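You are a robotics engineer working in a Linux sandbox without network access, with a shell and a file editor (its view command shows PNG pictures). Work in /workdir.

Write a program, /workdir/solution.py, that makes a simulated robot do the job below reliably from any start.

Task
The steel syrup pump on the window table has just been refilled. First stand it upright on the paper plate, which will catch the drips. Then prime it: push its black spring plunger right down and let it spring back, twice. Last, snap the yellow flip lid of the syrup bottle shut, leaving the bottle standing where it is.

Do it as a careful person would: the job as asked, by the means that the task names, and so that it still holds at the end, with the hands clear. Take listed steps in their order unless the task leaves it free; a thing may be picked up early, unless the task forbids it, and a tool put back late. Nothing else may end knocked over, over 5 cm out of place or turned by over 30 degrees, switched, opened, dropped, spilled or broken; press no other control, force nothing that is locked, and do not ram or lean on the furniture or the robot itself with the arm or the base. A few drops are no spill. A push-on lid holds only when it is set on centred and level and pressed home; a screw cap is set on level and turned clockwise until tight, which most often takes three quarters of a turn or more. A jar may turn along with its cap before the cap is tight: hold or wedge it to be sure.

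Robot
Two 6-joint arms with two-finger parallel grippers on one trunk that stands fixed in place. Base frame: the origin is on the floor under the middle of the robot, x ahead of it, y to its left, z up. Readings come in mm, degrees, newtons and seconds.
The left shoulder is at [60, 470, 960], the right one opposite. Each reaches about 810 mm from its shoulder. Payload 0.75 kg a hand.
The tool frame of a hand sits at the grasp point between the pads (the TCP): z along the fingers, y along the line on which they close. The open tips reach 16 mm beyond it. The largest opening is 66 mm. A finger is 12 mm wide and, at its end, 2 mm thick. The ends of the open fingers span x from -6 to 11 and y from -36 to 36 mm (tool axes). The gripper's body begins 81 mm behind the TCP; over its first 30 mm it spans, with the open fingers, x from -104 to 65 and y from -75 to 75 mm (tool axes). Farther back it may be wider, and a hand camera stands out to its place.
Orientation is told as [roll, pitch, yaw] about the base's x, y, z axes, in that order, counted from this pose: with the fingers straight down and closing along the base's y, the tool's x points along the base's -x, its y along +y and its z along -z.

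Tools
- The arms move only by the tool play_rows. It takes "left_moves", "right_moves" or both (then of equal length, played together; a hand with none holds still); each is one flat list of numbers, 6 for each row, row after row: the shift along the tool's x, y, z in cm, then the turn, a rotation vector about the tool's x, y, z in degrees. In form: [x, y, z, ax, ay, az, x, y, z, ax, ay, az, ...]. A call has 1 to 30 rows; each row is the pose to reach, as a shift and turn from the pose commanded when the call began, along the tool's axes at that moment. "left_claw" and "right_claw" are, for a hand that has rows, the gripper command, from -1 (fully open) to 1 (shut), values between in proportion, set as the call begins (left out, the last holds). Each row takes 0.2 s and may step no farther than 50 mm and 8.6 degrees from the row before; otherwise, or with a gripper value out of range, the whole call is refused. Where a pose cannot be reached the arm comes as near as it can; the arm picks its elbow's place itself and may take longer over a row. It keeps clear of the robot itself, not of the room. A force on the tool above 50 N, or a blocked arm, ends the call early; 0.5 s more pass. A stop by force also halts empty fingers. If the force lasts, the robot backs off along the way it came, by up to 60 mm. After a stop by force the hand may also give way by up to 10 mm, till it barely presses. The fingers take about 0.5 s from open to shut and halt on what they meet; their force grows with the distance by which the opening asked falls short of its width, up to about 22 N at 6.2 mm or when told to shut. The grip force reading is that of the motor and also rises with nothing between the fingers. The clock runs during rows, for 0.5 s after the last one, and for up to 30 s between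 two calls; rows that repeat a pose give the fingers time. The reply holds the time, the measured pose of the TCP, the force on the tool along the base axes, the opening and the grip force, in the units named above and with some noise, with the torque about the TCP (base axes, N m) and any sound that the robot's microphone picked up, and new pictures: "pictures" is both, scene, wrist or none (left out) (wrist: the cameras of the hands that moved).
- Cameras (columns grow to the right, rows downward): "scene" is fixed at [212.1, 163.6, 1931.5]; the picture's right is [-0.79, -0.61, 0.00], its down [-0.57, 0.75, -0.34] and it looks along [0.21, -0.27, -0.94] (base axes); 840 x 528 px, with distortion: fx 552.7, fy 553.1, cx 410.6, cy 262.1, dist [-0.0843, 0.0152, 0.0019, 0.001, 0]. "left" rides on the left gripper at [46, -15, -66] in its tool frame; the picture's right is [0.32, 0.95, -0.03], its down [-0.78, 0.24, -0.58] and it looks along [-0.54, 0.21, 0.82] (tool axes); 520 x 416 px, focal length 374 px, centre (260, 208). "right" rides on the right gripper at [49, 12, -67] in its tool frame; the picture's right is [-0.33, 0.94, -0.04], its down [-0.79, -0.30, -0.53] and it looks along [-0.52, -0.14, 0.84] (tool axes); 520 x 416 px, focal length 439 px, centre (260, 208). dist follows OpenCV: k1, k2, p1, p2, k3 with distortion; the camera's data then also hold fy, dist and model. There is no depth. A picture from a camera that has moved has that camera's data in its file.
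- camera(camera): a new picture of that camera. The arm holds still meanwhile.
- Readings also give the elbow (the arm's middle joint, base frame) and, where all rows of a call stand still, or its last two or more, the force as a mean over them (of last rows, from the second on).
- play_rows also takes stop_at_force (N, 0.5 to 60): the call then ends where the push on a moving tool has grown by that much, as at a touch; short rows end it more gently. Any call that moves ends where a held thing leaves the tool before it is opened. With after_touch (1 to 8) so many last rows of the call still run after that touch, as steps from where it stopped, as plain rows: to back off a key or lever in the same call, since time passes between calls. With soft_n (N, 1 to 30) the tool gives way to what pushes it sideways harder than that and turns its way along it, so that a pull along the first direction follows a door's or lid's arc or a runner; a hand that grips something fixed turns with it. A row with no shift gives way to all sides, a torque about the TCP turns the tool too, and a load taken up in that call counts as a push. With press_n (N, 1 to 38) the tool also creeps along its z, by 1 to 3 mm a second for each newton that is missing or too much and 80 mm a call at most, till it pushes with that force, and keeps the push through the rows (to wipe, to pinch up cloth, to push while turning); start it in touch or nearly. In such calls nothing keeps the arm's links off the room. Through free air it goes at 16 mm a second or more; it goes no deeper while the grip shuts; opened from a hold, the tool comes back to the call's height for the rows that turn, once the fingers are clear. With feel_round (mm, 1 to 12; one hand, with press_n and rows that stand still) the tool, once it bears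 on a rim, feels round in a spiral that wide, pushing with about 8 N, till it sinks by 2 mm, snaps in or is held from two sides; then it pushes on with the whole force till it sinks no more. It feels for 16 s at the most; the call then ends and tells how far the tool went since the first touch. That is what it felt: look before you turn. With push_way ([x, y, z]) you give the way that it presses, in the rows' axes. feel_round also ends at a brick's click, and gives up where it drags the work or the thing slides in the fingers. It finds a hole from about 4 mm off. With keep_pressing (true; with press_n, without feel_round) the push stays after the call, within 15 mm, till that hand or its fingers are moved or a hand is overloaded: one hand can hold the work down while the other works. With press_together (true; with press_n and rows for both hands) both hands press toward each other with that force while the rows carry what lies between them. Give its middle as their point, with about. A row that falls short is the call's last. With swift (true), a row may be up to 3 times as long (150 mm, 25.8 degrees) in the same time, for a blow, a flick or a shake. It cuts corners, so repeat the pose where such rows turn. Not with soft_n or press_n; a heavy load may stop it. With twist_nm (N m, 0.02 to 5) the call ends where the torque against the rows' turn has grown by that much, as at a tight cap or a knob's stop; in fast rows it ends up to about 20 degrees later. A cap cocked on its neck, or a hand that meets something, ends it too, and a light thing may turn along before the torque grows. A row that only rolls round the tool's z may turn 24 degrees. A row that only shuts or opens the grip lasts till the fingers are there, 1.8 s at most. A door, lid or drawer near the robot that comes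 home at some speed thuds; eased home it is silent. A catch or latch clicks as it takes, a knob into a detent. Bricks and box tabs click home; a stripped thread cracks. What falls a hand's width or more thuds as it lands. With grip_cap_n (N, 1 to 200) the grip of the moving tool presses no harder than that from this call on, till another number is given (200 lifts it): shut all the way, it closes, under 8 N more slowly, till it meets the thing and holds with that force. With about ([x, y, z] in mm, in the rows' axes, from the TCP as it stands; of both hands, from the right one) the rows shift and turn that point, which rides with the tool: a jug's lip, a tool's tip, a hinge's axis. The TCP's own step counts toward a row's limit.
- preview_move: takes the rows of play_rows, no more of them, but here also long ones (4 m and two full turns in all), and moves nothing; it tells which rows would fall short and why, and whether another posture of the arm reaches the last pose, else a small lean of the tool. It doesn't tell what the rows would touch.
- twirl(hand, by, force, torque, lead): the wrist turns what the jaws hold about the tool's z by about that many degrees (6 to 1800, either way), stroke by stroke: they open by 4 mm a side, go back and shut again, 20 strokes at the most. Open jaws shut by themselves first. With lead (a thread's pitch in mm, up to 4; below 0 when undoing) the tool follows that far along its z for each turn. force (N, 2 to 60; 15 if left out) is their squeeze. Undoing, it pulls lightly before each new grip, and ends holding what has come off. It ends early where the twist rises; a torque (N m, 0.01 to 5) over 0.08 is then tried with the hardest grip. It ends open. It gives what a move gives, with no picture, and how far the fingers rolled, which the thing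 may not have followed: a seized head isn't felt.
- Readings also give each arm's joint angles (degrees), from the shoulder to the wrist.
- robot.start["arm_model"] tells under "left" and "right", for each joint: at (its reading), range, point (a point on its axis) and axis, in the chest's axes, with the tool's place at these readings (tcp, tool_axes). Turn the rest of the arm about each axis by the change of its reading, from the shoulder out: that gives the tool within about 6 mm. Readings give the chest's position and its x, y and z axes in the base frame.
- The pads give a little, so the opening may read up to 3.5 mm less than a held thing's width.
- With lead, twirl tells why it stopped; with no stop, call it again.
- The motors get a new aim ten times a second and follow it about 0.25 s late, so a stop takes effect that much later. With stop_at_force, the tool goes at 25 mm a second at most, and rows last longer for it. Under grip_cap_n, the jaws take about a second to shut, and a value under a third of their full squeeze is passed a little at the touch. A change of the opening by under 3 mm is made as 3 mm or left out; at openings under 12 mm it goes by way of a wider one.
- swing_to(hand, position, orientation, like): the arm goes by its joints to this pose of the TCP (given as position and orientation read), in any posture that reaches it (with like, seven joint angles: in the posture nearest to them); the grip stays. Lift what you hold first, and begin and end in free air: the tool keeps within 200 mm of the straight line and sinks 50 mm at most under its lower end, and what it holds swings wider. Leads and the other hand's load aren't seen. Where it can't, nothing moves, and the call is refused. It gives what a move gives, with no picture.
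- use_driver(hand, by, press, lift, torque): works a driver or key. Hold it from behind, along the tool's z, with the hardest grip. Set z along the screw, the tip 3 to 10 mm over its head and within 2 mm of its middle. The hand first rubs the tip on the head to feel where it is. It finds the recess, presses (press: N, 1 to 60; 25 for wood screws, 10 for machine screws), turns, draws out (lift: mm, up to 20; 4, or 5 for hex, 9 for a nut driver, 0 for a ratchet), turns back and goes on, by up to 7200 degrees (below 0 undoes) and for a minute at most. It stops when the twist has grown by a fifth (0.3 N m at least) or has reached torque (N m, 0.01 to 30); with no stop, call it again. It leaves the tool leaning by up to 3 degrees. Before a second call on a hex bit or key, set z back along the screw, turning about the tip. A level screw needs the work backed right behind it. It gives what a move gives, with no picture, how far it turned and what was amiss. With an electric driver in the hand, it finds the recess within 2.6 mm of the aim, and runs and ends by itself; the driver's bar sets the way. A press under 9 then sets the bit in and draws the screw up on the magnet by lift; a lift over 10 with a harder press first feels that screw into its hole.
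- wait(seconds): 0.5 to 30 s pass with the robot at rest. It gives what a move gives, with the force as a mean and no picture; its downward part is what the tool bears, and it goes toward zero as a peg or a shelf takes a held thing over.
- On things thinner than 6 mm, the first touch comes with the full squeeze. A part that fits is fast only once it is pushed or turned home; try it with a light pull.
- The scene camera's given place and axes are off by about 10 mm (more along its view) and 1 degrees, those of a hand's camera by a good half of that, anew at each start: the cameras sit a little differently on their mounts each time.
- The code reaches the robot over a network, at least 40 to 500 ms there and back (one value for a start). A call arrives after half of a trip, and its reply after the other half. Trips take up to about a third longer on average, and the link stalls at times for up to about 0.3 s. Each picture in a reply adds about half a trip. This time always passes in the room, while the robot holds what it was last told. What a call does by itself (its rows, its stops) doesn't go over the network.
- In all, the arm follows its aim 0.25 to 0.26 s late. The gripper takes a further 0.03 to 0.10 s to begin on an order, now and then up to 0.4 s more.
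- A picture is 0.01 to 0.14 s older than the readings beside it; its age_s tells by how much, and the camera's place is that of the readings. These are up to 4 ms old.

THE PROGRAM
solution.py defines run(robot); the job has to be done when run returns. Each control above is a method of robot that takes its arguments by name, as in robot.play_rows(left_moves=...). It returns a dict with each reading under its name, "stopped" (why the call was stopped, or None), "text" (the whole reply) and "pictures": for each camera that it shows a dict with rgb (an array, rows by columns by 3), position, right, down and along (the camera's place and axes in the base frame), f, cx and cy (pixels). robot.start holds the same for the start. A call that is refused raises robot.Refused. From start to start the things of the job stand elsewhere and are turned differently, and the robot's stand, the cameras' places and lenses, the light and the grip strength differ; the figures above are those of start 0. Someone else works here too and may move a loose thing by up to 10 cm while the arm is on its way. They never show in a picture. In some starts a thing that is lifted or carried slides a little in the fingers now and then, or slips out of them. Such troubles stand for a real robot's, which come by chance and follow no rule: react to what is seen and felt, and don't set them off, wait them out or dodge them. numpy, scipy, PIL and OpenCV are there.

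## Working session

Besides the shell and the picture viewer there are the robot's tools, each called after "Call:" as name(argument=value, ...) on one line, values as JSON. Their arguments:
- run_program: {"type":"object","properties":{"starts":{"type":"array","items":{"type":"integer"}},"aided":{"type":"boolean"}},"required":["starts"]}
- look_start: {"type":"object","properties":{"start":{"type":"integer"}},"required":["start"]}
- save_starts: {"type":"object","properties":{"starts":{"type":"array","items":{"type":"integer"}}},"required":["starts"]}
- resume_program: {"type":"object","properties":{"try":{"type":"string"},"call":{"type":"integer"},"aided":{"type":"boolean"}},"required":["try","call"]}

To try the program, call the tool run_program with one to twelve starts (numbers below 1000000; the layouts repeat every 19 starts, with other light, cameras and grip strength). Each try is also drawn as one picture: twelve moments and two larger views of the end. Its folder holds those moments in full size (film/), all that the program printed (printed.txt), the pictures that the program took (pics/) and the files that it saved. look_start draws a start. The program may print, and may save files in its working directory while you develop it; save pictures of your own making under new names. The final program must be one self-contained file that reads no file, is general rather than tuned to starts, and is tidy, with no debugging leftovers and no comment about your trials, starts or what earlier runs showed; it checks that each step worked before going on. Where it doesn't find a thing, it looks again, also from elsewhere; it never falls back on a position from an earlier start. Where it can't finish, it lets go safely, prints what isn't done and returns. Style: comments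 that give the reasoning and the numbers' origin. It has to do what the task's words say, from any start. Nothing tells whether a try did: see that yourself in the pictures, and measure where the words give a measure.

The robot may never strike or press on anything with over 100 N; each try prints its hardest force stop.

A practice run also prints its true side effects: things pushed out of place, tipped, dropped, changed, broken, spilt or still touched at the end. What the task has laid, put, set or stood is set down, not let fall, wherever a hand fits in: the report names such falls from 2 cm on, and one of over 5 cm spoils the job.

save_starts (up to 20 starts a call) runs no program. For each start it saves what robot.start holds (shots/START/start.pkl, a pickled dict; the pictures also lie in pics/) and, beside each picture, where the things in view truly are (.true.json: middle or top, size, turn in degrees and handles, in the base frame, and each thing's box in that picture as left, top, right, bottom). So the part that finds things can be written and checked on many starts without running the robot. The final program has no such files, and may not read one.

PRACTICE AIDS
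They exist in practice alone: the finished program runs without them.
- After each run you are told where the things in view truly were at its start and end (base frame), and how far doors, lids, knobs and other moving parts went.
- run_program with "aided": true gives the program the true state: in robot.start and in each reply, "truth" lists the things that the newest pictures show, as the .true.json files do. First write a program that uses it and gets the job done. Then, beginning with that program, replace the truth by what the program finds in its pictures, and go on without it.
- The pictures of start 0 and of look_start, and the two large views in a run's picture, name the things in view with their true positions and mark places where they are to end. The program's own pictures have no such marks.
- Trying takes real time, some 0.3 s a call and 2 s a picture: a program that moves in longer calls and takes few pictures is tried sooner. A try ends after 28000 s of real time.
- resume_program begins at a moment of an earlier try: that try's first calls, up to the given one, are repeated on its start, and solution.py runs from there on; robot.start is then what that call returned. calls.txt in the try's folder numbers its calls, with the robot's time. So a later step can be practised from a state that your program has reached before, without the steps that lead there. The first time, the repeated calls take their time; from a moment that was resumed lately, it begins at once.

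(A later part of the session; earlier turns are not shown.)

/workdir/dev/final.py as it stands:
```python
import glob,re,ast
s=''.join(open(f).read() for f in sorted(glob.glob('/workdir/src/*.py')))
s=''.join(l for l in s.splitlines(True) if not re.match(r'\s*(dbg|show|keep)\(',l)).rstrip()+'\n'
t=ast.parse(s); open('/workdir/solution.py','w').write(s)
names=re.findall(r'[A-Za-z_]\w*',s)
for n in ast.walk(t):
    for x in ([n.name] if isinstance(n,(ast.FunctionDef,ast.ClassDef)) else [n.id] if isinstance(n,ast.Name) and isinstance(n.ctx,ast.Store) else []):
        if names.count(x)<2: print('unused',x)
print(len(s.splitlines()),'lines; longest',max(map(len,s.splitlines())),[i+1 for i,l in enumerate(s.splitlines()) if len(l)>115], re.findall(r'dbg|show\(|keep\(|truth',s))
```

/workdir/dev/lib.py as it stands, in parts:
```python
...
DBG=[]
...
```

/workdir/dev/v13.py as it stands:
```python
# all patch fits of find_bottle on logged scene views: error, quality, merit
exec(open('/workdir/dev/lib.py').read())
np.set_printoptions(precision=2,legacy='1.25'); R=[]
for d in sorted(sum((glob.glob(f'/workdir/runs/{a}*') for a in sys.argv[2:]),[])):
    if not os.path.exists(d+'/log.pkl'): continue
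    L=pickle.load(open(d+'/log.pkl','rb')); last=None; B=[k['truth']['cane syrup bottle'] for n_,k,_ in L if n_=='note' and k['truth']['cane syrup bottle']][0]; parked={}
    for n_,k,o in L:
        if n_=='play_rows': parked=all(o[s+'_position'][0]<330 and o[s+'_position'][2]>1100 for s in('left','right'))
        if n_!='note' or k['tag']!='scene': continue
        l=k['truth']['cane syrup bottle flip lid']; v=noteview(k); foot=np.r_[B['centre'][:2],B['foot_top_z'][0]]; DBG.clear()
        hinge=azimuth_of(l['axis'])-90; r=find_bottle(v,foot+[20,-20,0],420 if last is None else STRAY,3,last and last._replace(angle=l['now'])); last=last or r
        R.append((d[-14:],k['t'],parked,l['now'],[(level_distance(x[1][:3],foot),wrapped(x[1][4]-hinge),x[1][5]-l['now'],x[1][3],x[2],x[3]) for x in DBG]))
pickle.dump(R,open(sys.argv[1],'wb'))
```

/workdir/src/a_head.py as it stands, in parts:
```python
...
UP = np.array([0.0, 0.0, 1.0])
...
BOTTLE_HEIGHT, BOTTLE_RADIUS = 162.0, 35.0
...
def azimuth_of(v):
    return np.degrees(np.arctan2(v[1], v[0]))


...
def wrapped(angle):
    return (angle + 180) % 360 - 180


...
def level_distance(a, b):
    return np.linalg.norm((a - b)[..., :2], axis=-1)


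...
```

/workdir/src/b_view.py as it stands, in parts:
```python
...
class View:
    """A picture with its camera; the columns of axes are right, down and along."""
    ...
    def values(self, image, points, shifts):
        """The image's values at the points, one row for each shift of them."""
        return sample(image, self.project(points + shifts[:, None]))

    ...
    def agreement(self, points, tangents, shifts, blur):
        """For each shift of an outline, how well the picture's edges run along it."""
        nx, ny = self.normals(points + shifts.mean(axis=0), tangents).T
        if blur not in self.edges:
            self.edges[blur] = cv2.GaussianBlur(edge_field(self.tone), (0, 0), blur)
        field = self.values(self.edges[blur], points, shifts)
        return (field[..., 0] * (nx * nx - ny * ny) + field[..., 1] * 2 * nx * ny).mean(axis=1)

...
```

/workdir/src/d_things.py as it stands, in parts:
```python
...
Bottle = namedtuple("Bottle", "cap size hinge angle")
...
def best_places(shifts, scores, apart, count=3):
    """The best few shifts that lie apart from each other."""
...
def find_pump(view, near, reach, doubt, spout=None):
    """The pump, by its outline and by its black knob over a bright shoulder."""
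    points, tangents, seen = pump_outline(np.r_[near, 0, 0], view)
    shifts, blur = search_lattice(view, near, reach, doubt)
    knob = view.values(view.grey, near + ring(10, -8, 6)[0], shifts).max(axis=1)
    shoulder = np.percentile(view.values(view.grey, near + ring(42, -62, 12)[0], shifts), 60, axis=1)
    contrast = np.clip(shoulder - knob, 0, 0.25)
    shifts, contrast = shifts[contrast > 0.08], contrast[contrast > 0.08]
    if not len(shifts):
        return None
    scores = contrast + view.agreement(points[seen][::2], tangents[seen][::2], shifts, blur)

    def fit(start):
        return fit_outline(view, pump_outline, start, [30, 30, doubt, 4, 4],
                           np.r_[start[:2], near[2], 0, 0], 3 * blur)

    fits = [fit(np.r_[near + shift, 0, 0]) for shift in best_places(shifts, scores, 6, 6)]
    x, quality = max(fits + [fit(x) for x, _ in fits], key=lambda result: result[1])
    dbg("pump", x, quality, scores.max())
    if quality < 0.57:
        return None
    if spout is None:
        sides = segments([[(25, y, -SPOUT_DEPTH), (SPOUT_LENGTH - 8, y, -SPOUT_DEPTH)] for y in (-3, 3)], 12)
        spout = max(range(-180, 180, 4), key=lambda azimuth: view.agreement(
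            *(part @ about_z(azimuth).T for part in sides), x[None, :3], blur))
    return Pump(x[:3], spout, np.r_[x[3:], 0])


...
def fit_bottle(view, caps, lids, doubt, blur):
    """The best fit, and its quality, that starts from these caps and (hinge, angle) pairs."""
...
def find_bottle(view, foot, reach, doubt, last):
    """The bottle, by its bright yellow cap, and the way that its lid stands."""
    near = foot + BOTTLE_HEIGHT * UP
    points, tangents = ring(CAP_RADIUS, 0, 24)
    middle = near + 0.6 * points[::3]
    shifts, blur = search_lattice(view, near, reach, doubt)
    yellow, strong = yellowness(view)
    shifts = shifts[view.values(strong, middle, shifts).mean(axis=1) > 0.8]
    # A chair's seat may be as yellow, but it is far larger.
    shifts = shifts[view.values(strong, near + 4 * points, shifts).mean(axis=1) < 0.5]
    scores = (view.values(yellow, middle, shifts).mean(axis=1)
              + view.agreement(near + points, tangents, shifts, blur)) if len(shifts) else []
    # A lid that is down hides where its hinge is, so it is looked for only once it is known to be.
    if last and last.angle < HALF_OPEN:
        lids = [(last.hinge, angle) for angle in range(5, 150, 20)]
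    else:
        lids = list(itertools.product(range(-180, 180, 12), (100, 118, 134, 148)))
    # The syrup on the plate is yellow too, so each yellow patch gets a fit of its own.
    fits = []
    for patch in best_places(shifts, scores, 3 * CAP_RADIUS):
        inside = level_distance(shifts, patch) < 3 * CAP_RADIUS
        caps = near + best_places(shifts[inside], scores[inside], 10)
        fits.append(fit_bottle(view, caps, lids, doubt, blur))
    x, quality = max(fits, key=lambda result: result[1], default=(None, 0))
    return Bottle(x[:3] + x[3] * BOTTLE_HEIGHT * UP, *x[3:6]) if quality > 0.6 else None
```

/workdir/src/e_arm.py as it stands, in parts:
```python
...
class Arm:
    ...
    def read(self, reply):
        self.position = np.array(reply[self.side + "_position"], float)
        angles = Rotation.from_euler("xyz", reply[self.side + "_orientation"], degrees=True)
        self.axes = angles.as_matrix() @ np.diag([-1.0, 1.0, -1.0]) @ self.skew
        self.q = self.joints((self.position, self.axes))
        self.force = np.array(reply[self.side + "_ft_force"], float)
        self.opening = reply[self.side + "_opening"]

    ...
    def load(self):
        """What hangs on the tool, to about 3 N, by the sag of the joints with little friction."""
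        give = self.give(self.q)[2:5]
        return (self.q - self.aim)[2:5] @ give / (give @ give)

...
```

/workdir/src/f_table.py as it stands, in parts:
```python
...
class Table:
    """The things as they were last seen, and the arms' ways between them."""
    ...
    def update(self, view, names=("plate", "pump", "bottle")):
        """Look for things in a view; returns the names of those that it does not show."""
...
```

View /workdir/pics/v14.png

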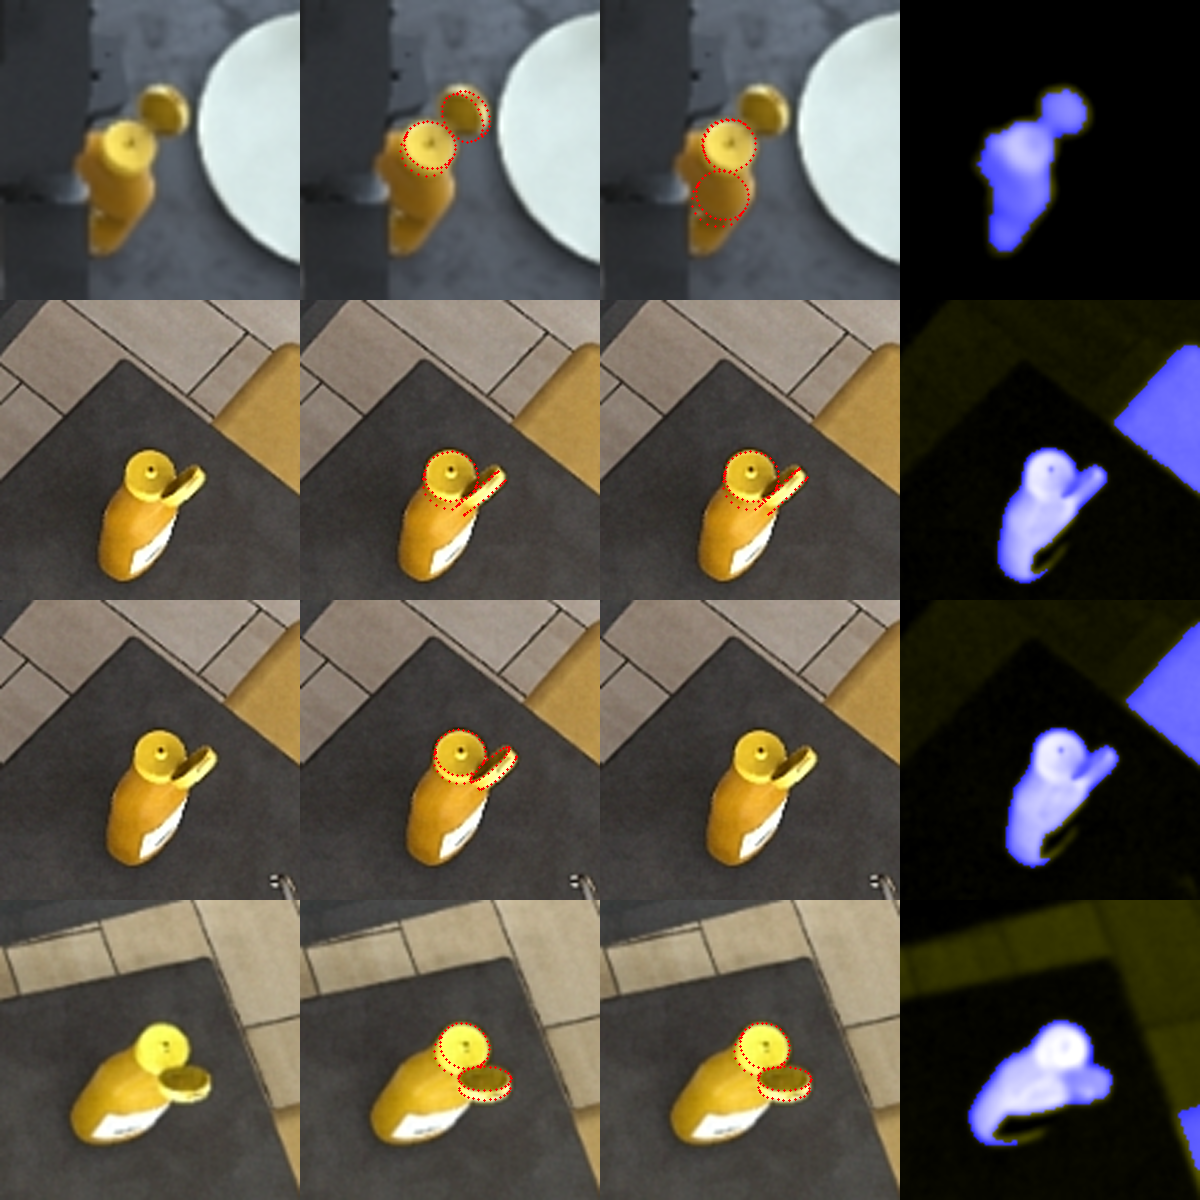

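```bash
cd /workdir && python - <<'EOF'
p='src/d_things.py'; s=open(p).read()
a=s.index("    scores = (view.values(yellow, middle, shifts).mean(axis=1)\n              + view.agreement(near + points")
b=s.index("    # A lid that is down hides")
s=s[:a]+"""    if not len(shifts):
        return None
    scores = view.values(yellow, middle, shifts).mean(axis=1) + view.agreement(near + points, tangents, shifts, blur)
"""+s[b:]
a=s.index("    fits = []\n    for patch in best_places")
b=s.index("    return Bottle(x[:3] + x[3] * BOTTLE_HEIGHT * UP, *x[3:6]) if quality > 0.6")
s=s[:a]+"""    labels = cv2.connectedComponents(strong.astype(np.uint8))[1].astype(np.float32)
    patches, fits = np.median(view.values(labels, middle, shifts), axis=1).round(), []
    for patch in list(dict.fromkeys(patches[np.argsort(-scores)]))[:3]:
        caps = near + best_places(shifts[patches == patch], scores[patches == patch], 10)
        fits.append(fit_bottle(view, caps, lids, doubt, blur))
    x, quality = max(fits, key=lambda result: result[1])
"""+s[b:]
s=s.replace("""    scores = view.values(yellow, middle, shifts).mean(axis=1) + view.agreement(near + points, tangents, shifts, blur)
""","""    scores = view.agreement(near + points, tangents, shifts, blur)
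    scores += view.values(yellow, middle, shifts).mean(axis=1)
""")
open(p,'w').write(s)
EOF
sed -n '/^def find_bottle/,$p' src/d_things.py
(python dev/v13.py /tmp/r1.pkl 026 031 032 & python dev/v13.py /tmp/r2.pkl 027 028 029 & wait) && python - <<'EOF'
import pickle,numpy as np
np.set_printoptions(precision=2,suppress=True,linewidth=200)
R=pickle.load(open('/tmp/r1.pkl','rb'))+pickle.load(open('/tmp/r2.pkl','rb'))
print(len(R))
for d,t,parked,now,F in R:
    F=np.array(F)
    if not len(F) or F[:,4].max()<.6:
        if parked: print('miss',d,t,F)
        continue
    b=F[F[:,4].argmax()]
    if (F[:,4]>0.55).sum()>1 or b[0]>40 or abs(b[1])>12 or (parked and b[4]<.72): print(d,t,parked,round(now),*F[F[:,4]>0.55])
EOF
```

```text
def find_bottle(view, foot, reach, doubt, last):
    """The bottle, by its bright yellow cap, and the way that its lid stands."""
    near = foot + BOTTLE_HEIGHT * UP
    points, tangents = ring(CAP_RADIUS, 0, 24)
    middle = near + 0.6 * points[::3]
    shifts, blur = search_lattice(view, near, reach, doubt)
    yellow, strong = yellowness(view)
    shifts = shifts[view.values(strong, middle, shifts).mean(axis=1) > 0.8]
    # A chair's seat may be as yellow, but it is far larger.
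    shifts = shifts[view.values(strong, near + 4 * points, shifts).mean(axis=1) < 0.5]
    if not len(shifts):
        return None
    scores = view.agreement(near + points, tangents, shifts, blur)
    scores += view.values(yellow, middle, shifts).mean(axis=1)
    # A lid that is down hides where its hinge is, so it is looked for only once it is known to be.
    if last and last.angle < HALF_OPEN:
        lids = [(last.hinge, angle) for angle in range(5, 150, 20)]
    else:
        lids = list(itertools.product(range(-180, 180, 12), (100, 118, 134, 148)))
    # The syrup on the plate is yellow too, so each yellow patch gets a fit of its own.
    labels = cv2.connectedComponents(strong.astype(np.uint8))[1].astype(np.float32)
    patches, fits = np.median(view.values(labels, middle, shifts), axis=1).round(), []
    for patch in list(dict.fromkeys(patches[np.argsort(-scores)]))[:3]:
        caps = near + best_places(shifts[patches == patch], scores[patches == patch], 10)
        fits.append(fit_bottle(view, caps, lids, doubt, blur))
    x, quality = max(fits, key=lambda result: result[1])
    return Bottle(x[:3] + x[3] * BOTTLE_HEIGHT * UP, *x[3:6]) if quality > 0.6 else None


377
ns/026_start10 113.9 True 110 [11.45  3.91 38.57  1.    0.95  2.23] [63.59 45.71 39.53  0.89  0.82  1.45]
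ns/026_start30 251.4 True 0 [ 5.42  7.41 28.59  1.12  0.89  2.66] [144.33  -0.68  20.32   0.92   0.75   1.12]
ns/026_start33 282.0 True 0 [10.09  0.02 -4.01  1.01  0.79  2.29] [186.55  -1.17  17.39   0.89   0.69   1.48]
ns/026_start35 110.0 False 120 [ 10.21 -31.47 -19.7    0.92   0.82   1.09]
uns/026_start4 26.3 False 138 [  58.6  -129.13  -40.89    0.9     0.74    1.35]
s/031_start207 200.8 True 116 [ 5.55 -0.76 -2.39  0.98  0.98  2.41] [193.12  74.64  20.83   1.05   0.56   2.38]
s/031_start207 343.7 True 0 [ 5.76 -1.85 -1.67  1.01  0.69  2.34]
s/032_start207 111.9 True 116 [ 6.52 -1.13 -2.51  0.98  0.98  2.38] [ 65.48 103.65  33.41   0.97   0.68   1.69]
ns/032_start55 292.4 True 0 [14.24 -9.44 34.59  1.02  0.9   2.3 ] [177.38  -1.92  18.     1.04   0.59   1.66] [180.93   7.13  60.76   1.09   0.64   2.  ]
ns/032_start56 13.4 True 109 [32.58 13.4   0.61  0.98  0.86  1.95]
ns/032_start56 257.7 True 0 [ 5.28 21.22 34.38  0.99  0.96  2.17]
027_start12345 13.4 True 143 [ 9.59 -0.64 -4.2   0.99  0.93  2.02] [495.75 -88.92 -17.51   1.03   0.65   0.85]
/027_start4567 184.9 True 131 [10.62  0.89 -9.6   0.99  0.98  2.36] [169.19 150.39  -1.52   1.01   0.6    1.86]
/027_start4567 274.4 True 0 [11.7   0.76 -1.06  0.97  0.94  2.15] [154.04   0.96   4.43   1.05   0.57   1.92]
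027_start54322 27.8 False 149 [  3.42 -64.58 -35.4    1.     0.83   1.77]
027_start54322 294.7 True 0 [ 4.11  2.2  -2.31  1.04  0.73  2.14] [ 69.69 -10.09 109.     0.96   0.73   0.85]
/027_start7777 56.7 False 131 [10.7   0.76 -0.63  1.    0.96  2.6 ] [  28.79 -154.33   19.03    0.97    0.64    1.51]
/027_start8124 15.1 True 116 [5.88 1.16 0.45 1.09 0.87 2.42] [296.13 -87.41   0.32   0.95   0.69   0.71]
027_start99980 170.4 True 120 [ 7.67 -0.63 -1.99  1.    0.94  2.21] [159.4  -76.75  31.67   1.01   0.6    1.57]
027_start99980 237.9 True 0 [ 6.48 -1.64  5.78  1.02  0.85  2.13] [157.99  -1.95  18.38   0.98   0.8    1.42]
ns/028_start41 28.1 False 133 [  6.53  13.63 -40.54   1.04   0.69   2.15]
ns/028_start41 54.1 False 133 [ 24.59 -14.94  15.91   0.96   0.69   1.92]
ns/028_start43 175.7 True 0 [  7.42 -14.93  40.03   1.01   0.96   2.26]
ns/029_start41 55.6 False 133 [ 24.04 -15.75  11.01   0.97   0.73   2.11]
ns/029_start44 222.8 True 0 [ 6.35 -3.94 34.39  0.99  0.61  2.1 ]
```

```bash
cd /workdir && cat > dev/v15.py <<'EOF'
exec(open('/workdir/dev/lib.py').read())
R=[]
for d in sorted(glob.glob('shots/*')):
    st=pickle.load(open(d+'/start.pkl','rb')); T={}
    for f in glob.glob(d+'/pics/*.true.json'): T.update({t['name']:t for t in json.load(open(f))['things']})
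    v=View(st['pictures']['scene']); t=Table(None,[]); DBG.clear()
    m=t.update(v); l=T.get('cane syrup bottle flip lid'); b=T.get('cane syrup bottle')
    if m: print(d,int(d[6:])%19,'missing',m,[n for n in ('maple syrup pump','paper plate','cane syrup bottle flip lid') if n not in T]); continue
    if not(l and b): continue
    off=t.plate-T['paper plate']['centre']
    e=[level_distance(t.bottle.cap-off,np.array(b['centre'])),wrapped(t.bottle.hinge-azimuth_of(l['axis'])+90),t.bottle.angle-l['now'],level_distance(t.pump.top-off,np.array(T['maple syrup pump']['centre']))]
    R.append(e)
    if e[0]>12 or abs(e[1])>12 or e[3]>12: print(d,int(d[6:])%19,np.array(e))
print(len(R),np.min(R,0),np.max(R,0))
EOF
python dev/v15.py; python dev/final.py
```

```text
shots/5 5 [  3.02 -12.97  -3.29   1.69]
shots/62 5 [  3.14 -16.55  -3.51   0.99]
74 [  0.52 -16.55 -19.37   0.35] [10.33  4.72  9.05  9.48]
1398 lines; longest 112 [] []
```

```bash
cd /workdir && cp solution.py final_v2.py
```

```text
(no output)
```

Call:
run_program(starts=[212,213,214,215,216,217,218,219,220,221,222,223])

```text
start 212: the program ran to its end; ended at 269 s after 119 calls; force stops 0; side effects: none; picture: runs/033_start212/film.png
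truly, at the start (base frame, mm): maple syrup pump middle [514.0, -103.0, 868.0], turned 116.0 degrees; paper plate middle [550.0, 126.0, 778.0], turned -19.0 degrees; maple syrup pump head middle [534.0, -93.0, 992.0], slid to -0.0 (shut 0.0, open 13.0); cane syrup bottle flip lid middle [393.0, 205.0, 954.0], turned to 133.3 degrees (shut 0.0, open 150.0); cane syrup bottle middle [357.0, 205.0, 854.0], turned -90.0 degrees
truly, at the end (base frame, mm): maple syrup pump middle [532.0, 98.0, 875.0], turned 119.0 degrees; paper plate middle [550.0, 125.0, 778.0], turned -19.0 degrees; maple syrup pump head middle [551.0, 109.0, 999.0], slid to -0.0 (shut 0.0, open 13.0); cane syrup bottle flip lid middle [357.0, 205.0, 946.0], turned to 0.0 degrees (shut 0.0, open 150.0); cane syrup bottle middle [357.0, 205.0, 854.0], turned -90.0 degrees
truly, parts that move: maple syrup pump head slides from 0 (shut) to 13 (open) mm: -0 at the start, -0 to 13 on the way, -0 at the end; cane syrup bottle flip lid turns from 0 (shut) to 150 (open) degrees: 133.3 at the start, 0 to 133.4 on the way, 0 at the end

start 213: the program ran to its end; ended at 264 s after 121 calls; force stops 0; side effects: none; picture: runs/033_start213/film.png
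truly, at the start (base frame, mm): maple syrup pump middle [527.0, -116.0, 871.0], turned 22.0 degrees; paper plate middle [558.0, 114.0, 781.0], turned 175.0 degrees; maple syrup pump head middle [536.0, -137.0, 995.0], slid to -0.0 (shut 0.0, open 13.0); cane syrup bottle flip lid middle [402.0, 197.0, 957.0], turned to 137.9 degrees (shut 0.0, open 150.0); cane syrup bottle middle [365.0, 198.0, 858.0], turned -91.0 degrees
truly, at the end (base frame, mm): maple syrup pump middle [541.0, 124.0, 878.0], turned 45.0 degrees; paper plate middle [559.0, 113.0, 781.0], turned 175.0 degrees; maple syrup pump head middle [556.0, 109.0, 1002.0], slid to -0.0 (shut 0.0, open 13.0); cane syrup bottle flip lid middle [365.0, 198.0, 950.0], turned to 0.0 degrees (shut 0.0, open 150.0); cane syrup bottle middle [365.0, 198.0, 858.0], turned -91.0 degrees
truly, parts that move: maple syrup pump head slides from 0 (shut) to 13 (open) mm: -0 at the start, -0 to 13 on the way, -0 at the end; cane syrup bottle flip lid turns from 0 (shut) to 150 (open) degrees: 137.9 at the start, 0 to 137.9 on the way, 0 at the end

start 214: the program ran to its end; ended at 266 s after 125 calls; force stops 0; side effects: none; picture: runs/033_start214/film.png
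truly, at the start (base frame, mm): maple syrup pump middle [533.0, -243.0, 867.0], turned 89.0 degrees; paper plate middle [549.0, -13.0, 777.0], turned -71.0 degrees; maple syrup pump head middle [555.0, -244.0, 991.0], slid to -0.0 (shut 0.0, open 13.0); cane syrup bottle flip lid middle [375.0, 42.0, 939.0], turned to 120.0 degrees (shut 0.0, open 150.0); cane syrup bottle middle [345.0, 40.0, 845.0], turned -86.0 degrees
truly, at the end (base frame, mm): maple syrup pump middle [525.0, -23.0, 874.0], turned 101.0 degrees; paper plate middle [548.0, -13.0, 777.0], turned -70.0 degrees; maple syrup pump head middle [547.0, -19.0, 998.0], slid to -0.0 (shut 0.0, open 13.0); cane syrup bottle flip lid middle [345.0, 40.0, 928.0], turned to -0.0 degrees (shut 0.0, open 150.0)
truly, parts that move: maple syrup pump head slides from 0 (shut) to 13 (open) mm: -0 at the start, -0 to 13 on the way, -0 at the end; cane syrup bottle flip lid turns from 0 (shut) to 150 (open) degrees: 120 at the start, 0 to 120.1 on the way, -0 at the end

start 215: the program ran to its end; ended at 281 s after 130 calls; force stops 0; side effects: none; picture: runs/033_start215/film.png
truly, at the start (base frame, mm): maple syrup pump middle [513.0, -212.0, 875.0], turned 154.0 degrees; paper plate middle [585.0, -10.0, 785.0], turned 96.0 degrees; maple syrup pump head middle [522.0, -192.0, 998.0], slid to -0.0 (shut 0.0, open 13.0); cane syrup bottle flip lid middle [426.0, 99.0, 952.0], turned to 130.6 degrees (shut 0.0, open 150.0); cane syrup bottle middle [393.0, 101.0, 857.0], turned -95.0 degrees
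truly, at the end (base frame, mm): maple syrup pump middle [573.0, -32.0, 882.0], turned 152.0 degrees; paper plate middle [585.0, -10.0, 785.0], turned 96.0 degrees; maple syrup pump head middle [583.0, -12.0, 1006.0], slid to -0.0 (shut 0.0, open 13.0); cane syrup bottle flip lid middle [392.0, 102.0, 943.0], turned to -0.0 degrees (shut 0.0, open 150.0)
truly, parts that move: maple syrup pump head slides from 0 (shut) to 13 (open) mm: -0 at the start, -0 to 13 on the way, -0 at the end; cane syrup bottle flip lid turns from 0 (shut) to 150 (open) degrees: 130.6 at the start, -0 to 130.7 on the way, -0 at the end

start 216: the program ran to its end; ended at 303 s after 157 calls; force stops 0; side effects: none; picture: runs/033_start216/film.png
truly, at the start (base frame, mm): maple syrup pump middle [525.0, -275.0, 864.0], turned -8.0 degrees; paper plate middle [573.0, -57.0, 774.0], turned 176.0 degrees; maple syrup pump head middle [522.0, -296.0, 987.0], slid to -0.0 (shut 0.0, open 13.0); cane syrup bottle flip lid middle [404.0, 20.0, 934.0], turned to 130.7 degrees (shut 0.0, open 150.0); cane syrup bottle middle [371.0, 21.0, 842.0], turned -91.0 degrees
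truly, at the end (base frame, mm): maple syrup pump middle [553.0, -46.0, 871.0], turned 25.0 degrees; paper plate middle [575.0, -57.0, 774.0], turned 176.0 degrees; maple syrup pump head middle [562.0, -66.0, 994.0], slid to -0.0 (shut 0.0, open 13.0); cane syrup bottle flip lid middle [371.0, 21.0, 925.0], turned to -0.0 degrees (shut 0.0, open 150.0)
truly, parts that move: maple syrup pump head slides from 0 (shut) to 13 (open) mm: -0 at the start, -0 to 13 on the way, -0 at the end; cane syrup bottle flip lid turns from 0 (shut) to 150 (open) degrees: 130.7 at the start, -0 to 130.8 on the way, -0 at the end

start 217: the program ran to its end; ended at 265 s after 123 calls; force stops 0; side effects: none; picture: runs/033_start217/film.png
truly, at the start (base frame, mm): maple syrup pump middle [569.0, -107.0, 871.0], turned 167.0 degrees; paper plate middle [584.0, 116.0, 781.0], turned -140.0 degrees; maple syrup pump head middle [574.0, -86.0, 995.0], slid to -0.0 (shut 0.0, open 13.0); cane syrup bottle flip lid middle [418.0, 183.0, 959.0], turned to 133.7 degrees (shut 0.0, open 150.0); cane syrup bottle middle [381.0, 181.0, 859.0], turned -87.0 degrees
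truly, at the end (base frame, mm): maple syrup pump middle [578.0, 89.0, 879.0], turned 171.0 degrees; paper plate middle [584.0, 116.0, 781.0], turned -140.0 degrees; maple syrup pump head middle [582.0, 111.0, 1002.0], slid to -0.0 (shut 0.0, open 13.0); cane syrup bottle flip lid middle [381.0, 181.0, 950.0], turned to -0.0 degrees (shut 0.0, open 150.0); cane syrup bottle middle [381.0, 181.0, 859.0], turned -87.0 degrees
truly, parts that move: maple syrup pump head slides from 0 (shut) to 13 (open) mm: -0 at the start, -0 to 13 on the way, -0 at the end; cane syrup bottle flip lid turns from 0 (shut) to 150 (open) degrees: 133.7 at the start, -0 to 133.8 on the way, -0 at the end

start 218: the program ran to its end; ended at 252 s after 126 calls; force stops 0; side effects: none; picture: runs/033_start218/film.png
truly, at the start (base frame, mm): maple syrup pump middle [509.0, -142.0, 871.0], turned 78.0 degrees; paper plate middle [574.0, 82.0, 781.0], turned -102.0 degrees; maple syrup pump head middle [531.0, -147.0, 994.0], slid to -0.0 (shut 0.0, open 13.0); cane syrup bottle flip lid middle [403.0, 176.0, 952.0], turned to 123.1 degrees (shut 0.0, open 150.0); cane syrup bottle middle [370.0, 179.0, 854.0], turned -95.0 degrees
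truly, at the end (base frame, mm): maple syrup pump middle [553.0, 86.0, 878.0], turned 77.0 degrees; paper plate middle [574.0, 82.0, 781.0], turned -102.0 degrees; maple syrup pump head middle [574.0, 81.0, 1001.0], slid to -0.0 (shut 0.0, open 13.0); cane syrup bottle flip lid middle [370.0, 178.0, 941.0], turned to -0.0 degrees (shut 0.0, open 150.0); cane syrup bottle middle [371.0, 178.0, 854.0], turned -98.0 degrees
truly, parts that move: maple syrup pump head slides from 0 (shut) to 13 (open) mm: -0 at the start, -0 to 13 on the way, -0 at the end; cane syrup bottle flip lid turns from 0 (shut) to 150 (open) degrees: 123.1 at the start, -0 to 123.2 on the way, -0 at the end

start 219: the program ran to its end; ended at 267 s after 131 calls; force stops 1, the hardest at 50 N; side effects: none; picture: runs/033_start219/film.png
truly, at the start (base frame, mm): maple syrup pump middle [269.0, -948.0, 863.0], turned 118.0 degrees; paper plate middle [449.0, -851.0, 773.0], turned -136.0 degrees; maple syrup pump head middle [289.0, -938.0, 987.0], slid to -0.0 (shut 0.0, open 13.0); cane syrup bottle flip lid middle [410.0, -657.0, 950.0], turned to 109.6 degrees (shut 0.0, open 150.0)
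truly, at the end (base frame, mm): maple syrup pump middle [425.0, -867.0, 870.0], turned 134.0 degrees; paper plate middle [449.0, -851.0, 773.0], turned -136.0 degrees; maple syrup pump head middle [440.0, -852.0, 994.0], slid to -0.0 (shut 0.0, open 13.0); cane syrup bottle flip lid middle [392.0, -634.0, 936.0], turned to 0.0 degrees (shut 0.0, open 150.0); cane syrup bottle middle [392.0, -635.0, 847.0], turned -141.0 degrees
truly, parts that move: maple syrup pump head slides from 0 (shut) to 13 (open) mm: -0 at the start, -0 to 13 on the way, -0 at the end; cane syrup bottle flip lid turns from 0 (shut) to 150 (open) degrees: 109.6 at the start, 0 to 109.6 on the way, 0 at the end

start 220: the program ran to its end; ended at 258 s after 128 calls; force stops 0; side effects: none; picture: runs/033_start220/film.png
truly, at the start (base frame, mm): maple syrup pump middle [524.0, -259.0, 879.0], turned -125.0 degrees; paper plate middle [553.0, -24.0, 789.0], turned -169.0 degrees; maple syrup pump head middle [506.0, -246.0, 1002.0], slid to -0.0 (shut 0.0, open 13.0); cane syrup bottle flip lid middle [398.0, 54.0, 976.0], turned to 115.6 degrees (shut 0.0, open 150.0); cane syrup bottle middle [365.0, 56.0, 868.0], turned -93.0 degrees
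truly, at the end (base frame, mm): maple syrup pump middle [572.0, -43.0, 886.0], turned -119.0 degrees; paper plate middle [553.0, -23.0, 789.0], turned -169.0 degrees; maple syrup pump head middle [553.0, -32.0, 1009.0], slid to -0.0 (shut 0.0, open 13.0); cane syrup bottle flip lid middle [365.0, 56.0, 962.0], turned to -0.0 degrees (shut 0.0, open 150.0)
truly, parts that move: maple syrup pump head slides from 0 (shut) to 13 (open) mm: -0 at the start, -0 to 13 on the way, -0 at the end; cane syrup bottle flip lid turns from 0 (shut) to 150 (open) degrees: 115.6 at the start, -0 to 115.7 on the way, -0 at the end

start 221: the program ran to its end; ended at 260 s after 131 calls; force stops 0; side effects: none; picture: runs/033_start221/film.png
truly, at the start (base frame, mm): maple syrup pump middle [539.0, -416.0, 863.0], turned 150.0 degrees; paper plate middle [618.0, -212.0, 773.0], turned -34.0 degrees; maple syrup pump head middle [550.0, -397.0, 986.0], slid to -0.0 (shut 0.0, open 13.0); cane syrup bottle flip lid middle [461.0, -104.0, 941.0], turned to 139.8 degrees (shut 0.0, open 150.0); cane syrup bottle middle [425.0, -100.0, 846.0], turned -96.0 degrees
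truly, at the end (base frame, mm): maple syrup pump middle [603.0, -229.0, 870.0], turned 155.0 degrees; paper plate middle [618.0, -211.0, 773.0], turned -34.0 degrees; maple syrup pump head middle [612.0, -209.0, 993.0], slid to -0.0 (shut 0.0, open 13.0); cane syrup bottle flip lid middle [425.0, -100.0, 935.0], turned to -0.0 degrees (shut 0.0, open 150.0)
truly, parts that move: maple syrup pump head slides from 0 (shut) to 13 (open) mm: -0 at the start, -0 to 13 on the way, -0 at the end; cane syrup bottle flip lid turns from 0 (shut) to 150 (open) degrees: 139.8 at the start, -0 to 139.9 on the way, -0 at the end

start 222: the program ran to its end; ended at 249 s after 124 calls; force stops 0; side effects: none; picture: runs/033_start222/film.png
truly, at the start (base frame, mm): maple syrup pump middle [605.0, -370.0, 860.0], turned 83.0 degrees; paper plate middle [672.0, -159.0, 770.0], turned -78.0 degrees; maple syrup pump head middle [627.0, -372.0, 984.0], slid to -0.0 (shut 0.0, open 13.0); cane syrup bottle flip lid middle [520.0, -66.0, 956.0], turned to 116.8 degrees (shut 0.0, open 150.0); cane syrup bottle middle [487.0, -62.0, 849.0], turned -96.0 degrees
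truly, at the end (base frame, mm): maple syrup pump middle [649.0, -155.0, 868.0], turned 85.0 degrees; paper plate middle [672.0, -159.0, 770.0], turned -78.0 degrees; maple syrup pump head middle [671.0, -157.0, 991.0], slid to -0.0 (shut 0.0, open 13.0); cane syrup bottle flip lid middle [487.0, -62.0, 942.0], turned to -0.0 degrees (shut 0.0, open 150.0)
truly, parts that move: maple syrup pump head slides from 0 (shut) to 13 (open) mm: -0 at the start, -0 to 13 on the way, -0 at the end; cane syrup bottle flip lid turns from 0 (shut) to 150 (open) degrees: 116.8 at the start, -0 to 116.9 on the way, -0 at the end

start 223: the program ran to its end; ended at 269 s after 129 calls; force stops 0; side effects: none; picture: runs/033_start223/film.png
truly, at the start (base frame, mm): maple syrup pump middle [514.0, -89.0, 876.0], turned 163.0 degrees; paper plate middle [562.0, 125.0, 786.0], turned -130.0 degrees; maple syrup pump head middle [521.0, -68.0, 1000.0], slid to -0.0 (shut 0.0, open 13.0); cane syrup bottle flip lid middle [392.0, 220.0, 945.0], turned to 143.1 degrees (shut 0.0, open 150.0); cane syrup bottle middle [357.0, 222.0, 856.0], turned -93.0 degrees
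truly, at the end (base frame, mm): maple syrup pump middle [548.0, 106.0, 883.0], turned 163.0 degrees; paper plate middle [563.0, 125.0, 786.0], turned -130.0 degrees; maple syrup pump head middle [554.0, 127.0, 1007.0], slid to -0.0 (shut 0.0, open 13.0); cane syrup bottle flip lid middle [356.0, 222.0, 940.0], turned to -0.0 degrees (shut 0.0, open 150.0); cane syrup bottle middle [357.0, 222.0, 856.0], turned -93.0 degrees
truly, parts that move: maple syrup pump head slides from 0 (shut) to 13 (open) mm: -0 at the start, -0 to 13 on the way, -0 at the end; cane syrup bottle flip lid turns from 0 (shut) to 150 (open) degrees: 143.1 at the start, -0 to 143.1 on the way, -0 at the end
```

View /workdir/runs/033_start216/film.png

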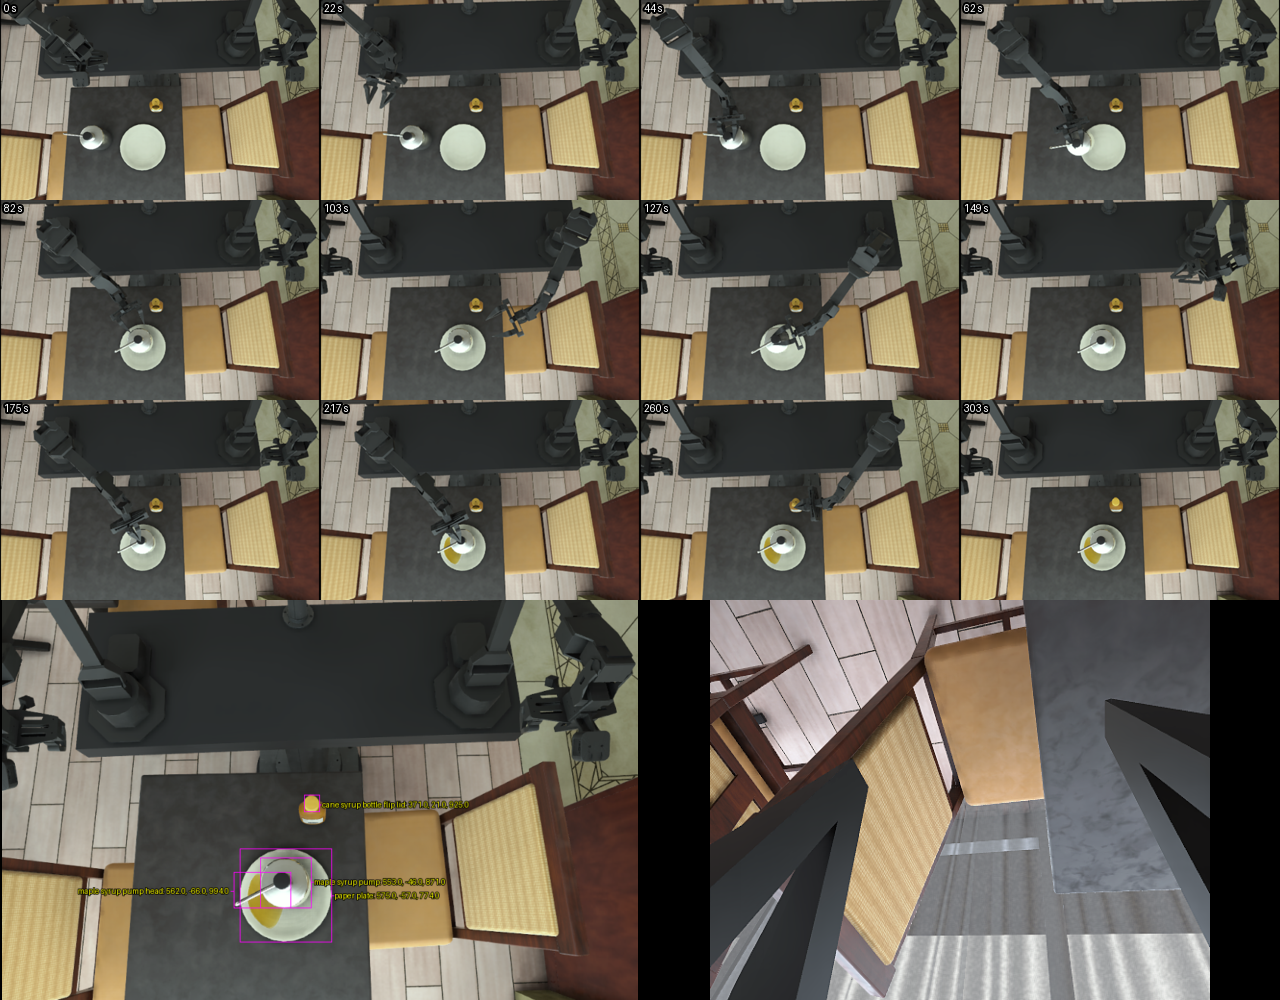

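```bash
cd /workdir && ls runs/033_start216 runs/033_start216/pics | head -70; wc -c runs/033_*/printed.txt; sed -n 10,75p runs/033_start216/calls.txt | cut -c1-200; grep -n -i "stop" runs/033_start219/calls.txt | cut -c1-300
```

```text
runs/033_start216:
calls.txt
film
film.png
pics
printed.txt
solution.py

runs/033_start216/pics:
000_left.json
000_left.png
000_right.json
000_right.png
000_scene.json
000_scene.png
002_left.json
002_left.png
005_right.json
005_right.png
010_scene.json
010_scene.png
014_right.json
014_right.png
015_scene.json
015_scene.png
018_right.json
018_right.png
032_scene.json
032_scene.png
045_scene.json
045_scene.png
058_scene.json
058_scene.png
062_left.json
062_left.png
063_scene.json
063_scene.png
065_left.json
065_left.png
077_scene.json
077_scene.png
079_scene.json
079_scene.png
090_scene.json
090_scene.png
094_right.json
094_right.png
095_scene.json
095_scene.png
097_right.json
097_right.png
118_right.json
118_right.png
140_right.json
140_right.png
144_scene.json
144_scene.png
146_left.json
146_left.png
148_left.json
148_left.png
166_left.json
166_left.png
185_left.json
185_left.png
188_scene.json
188_scene.png
0 runs/033_start212/printed.txt
0 runs/033_start213/printed.txt
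0 runs/033_start214/printed.txt
0 runs/033_start215/printed.txt
0 runs/033_start216/printed.txt
0 runs/033_start217/printed.txt
0 runs/033_start218/printed.txt
0 runs/033_start219/printed.txt
0 runs/033_start220/printed.txt
0 runs/033_start221/printed.txt
0 runs/033_start222/printed.txt
0 runs/033_start223/printed.txt
0 total
10 24.2 s play_rows
11 24.3 s camera
12 24.4 s camera
13 30.3 s play_rows
14 30.4 s camera
15 32.9 s play_rows
16 34.6 s play_rows
17 36.0 s play_rows
18 38.6 s play_rows
19 39.5 s play_rows
20 43.8 s play_rows
21 45.5 s play_rows
22 46.8 s play_rows
23 48.2 s play_rows
24 50.9 s play_rows
25 51.0 s camera
26 54.2 s play_rows
27 56.2 s play_rows
28 58.0 s play_rows
29 59.7 s play_rows
30 61.7 s play_rows
31 63.5 s play_rows
32 65.2 s play_rows
33 67.0 s play_rows
34 68.8 s play_rows
35 68.8 s camera
36 72.9 s play_rows
37 74.1 s play_rows
38 75.3 s play_rows
39 77.2 s play_rows
40 78.8 s play_rows
41 82.2 s play_rows
42 88.8 s play_rows
43 94.2 s play_rows
44 94.2 s camera
45 103.5 s play_rows
46 104.6 s play_rows
47 104.7 s camera
48 104.8 s camera
49 109.3 s play_rows
50 109.3 s camera
51 111.8 s play_rows
52 113.7 s play_rows
53 116.1 s play_rows
54 119.9 s play_rows
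55 121.0 s play_rows
56 122.4 s play_rows
57 123.8 s play_rows
58 126.7 s play_rows
59 126.8 s camera
60 129.9 s play_rows
61 130.0 s camera
62 133.4 s play_rows
63 134.8 s play_rows
64 136.0 s play_rows
65 137.7 s play_rows
66 139.3 s play_rows
67 142.7 s play_rows
68 149.3 s play_rows
69 154.5 s play_rows
70 154.5 s camera
71 163.0 s play_rows
72 165.6 s play_rows
73 165.6 s camera
74 165.7 s camera
75 171.2 s play_rows
```

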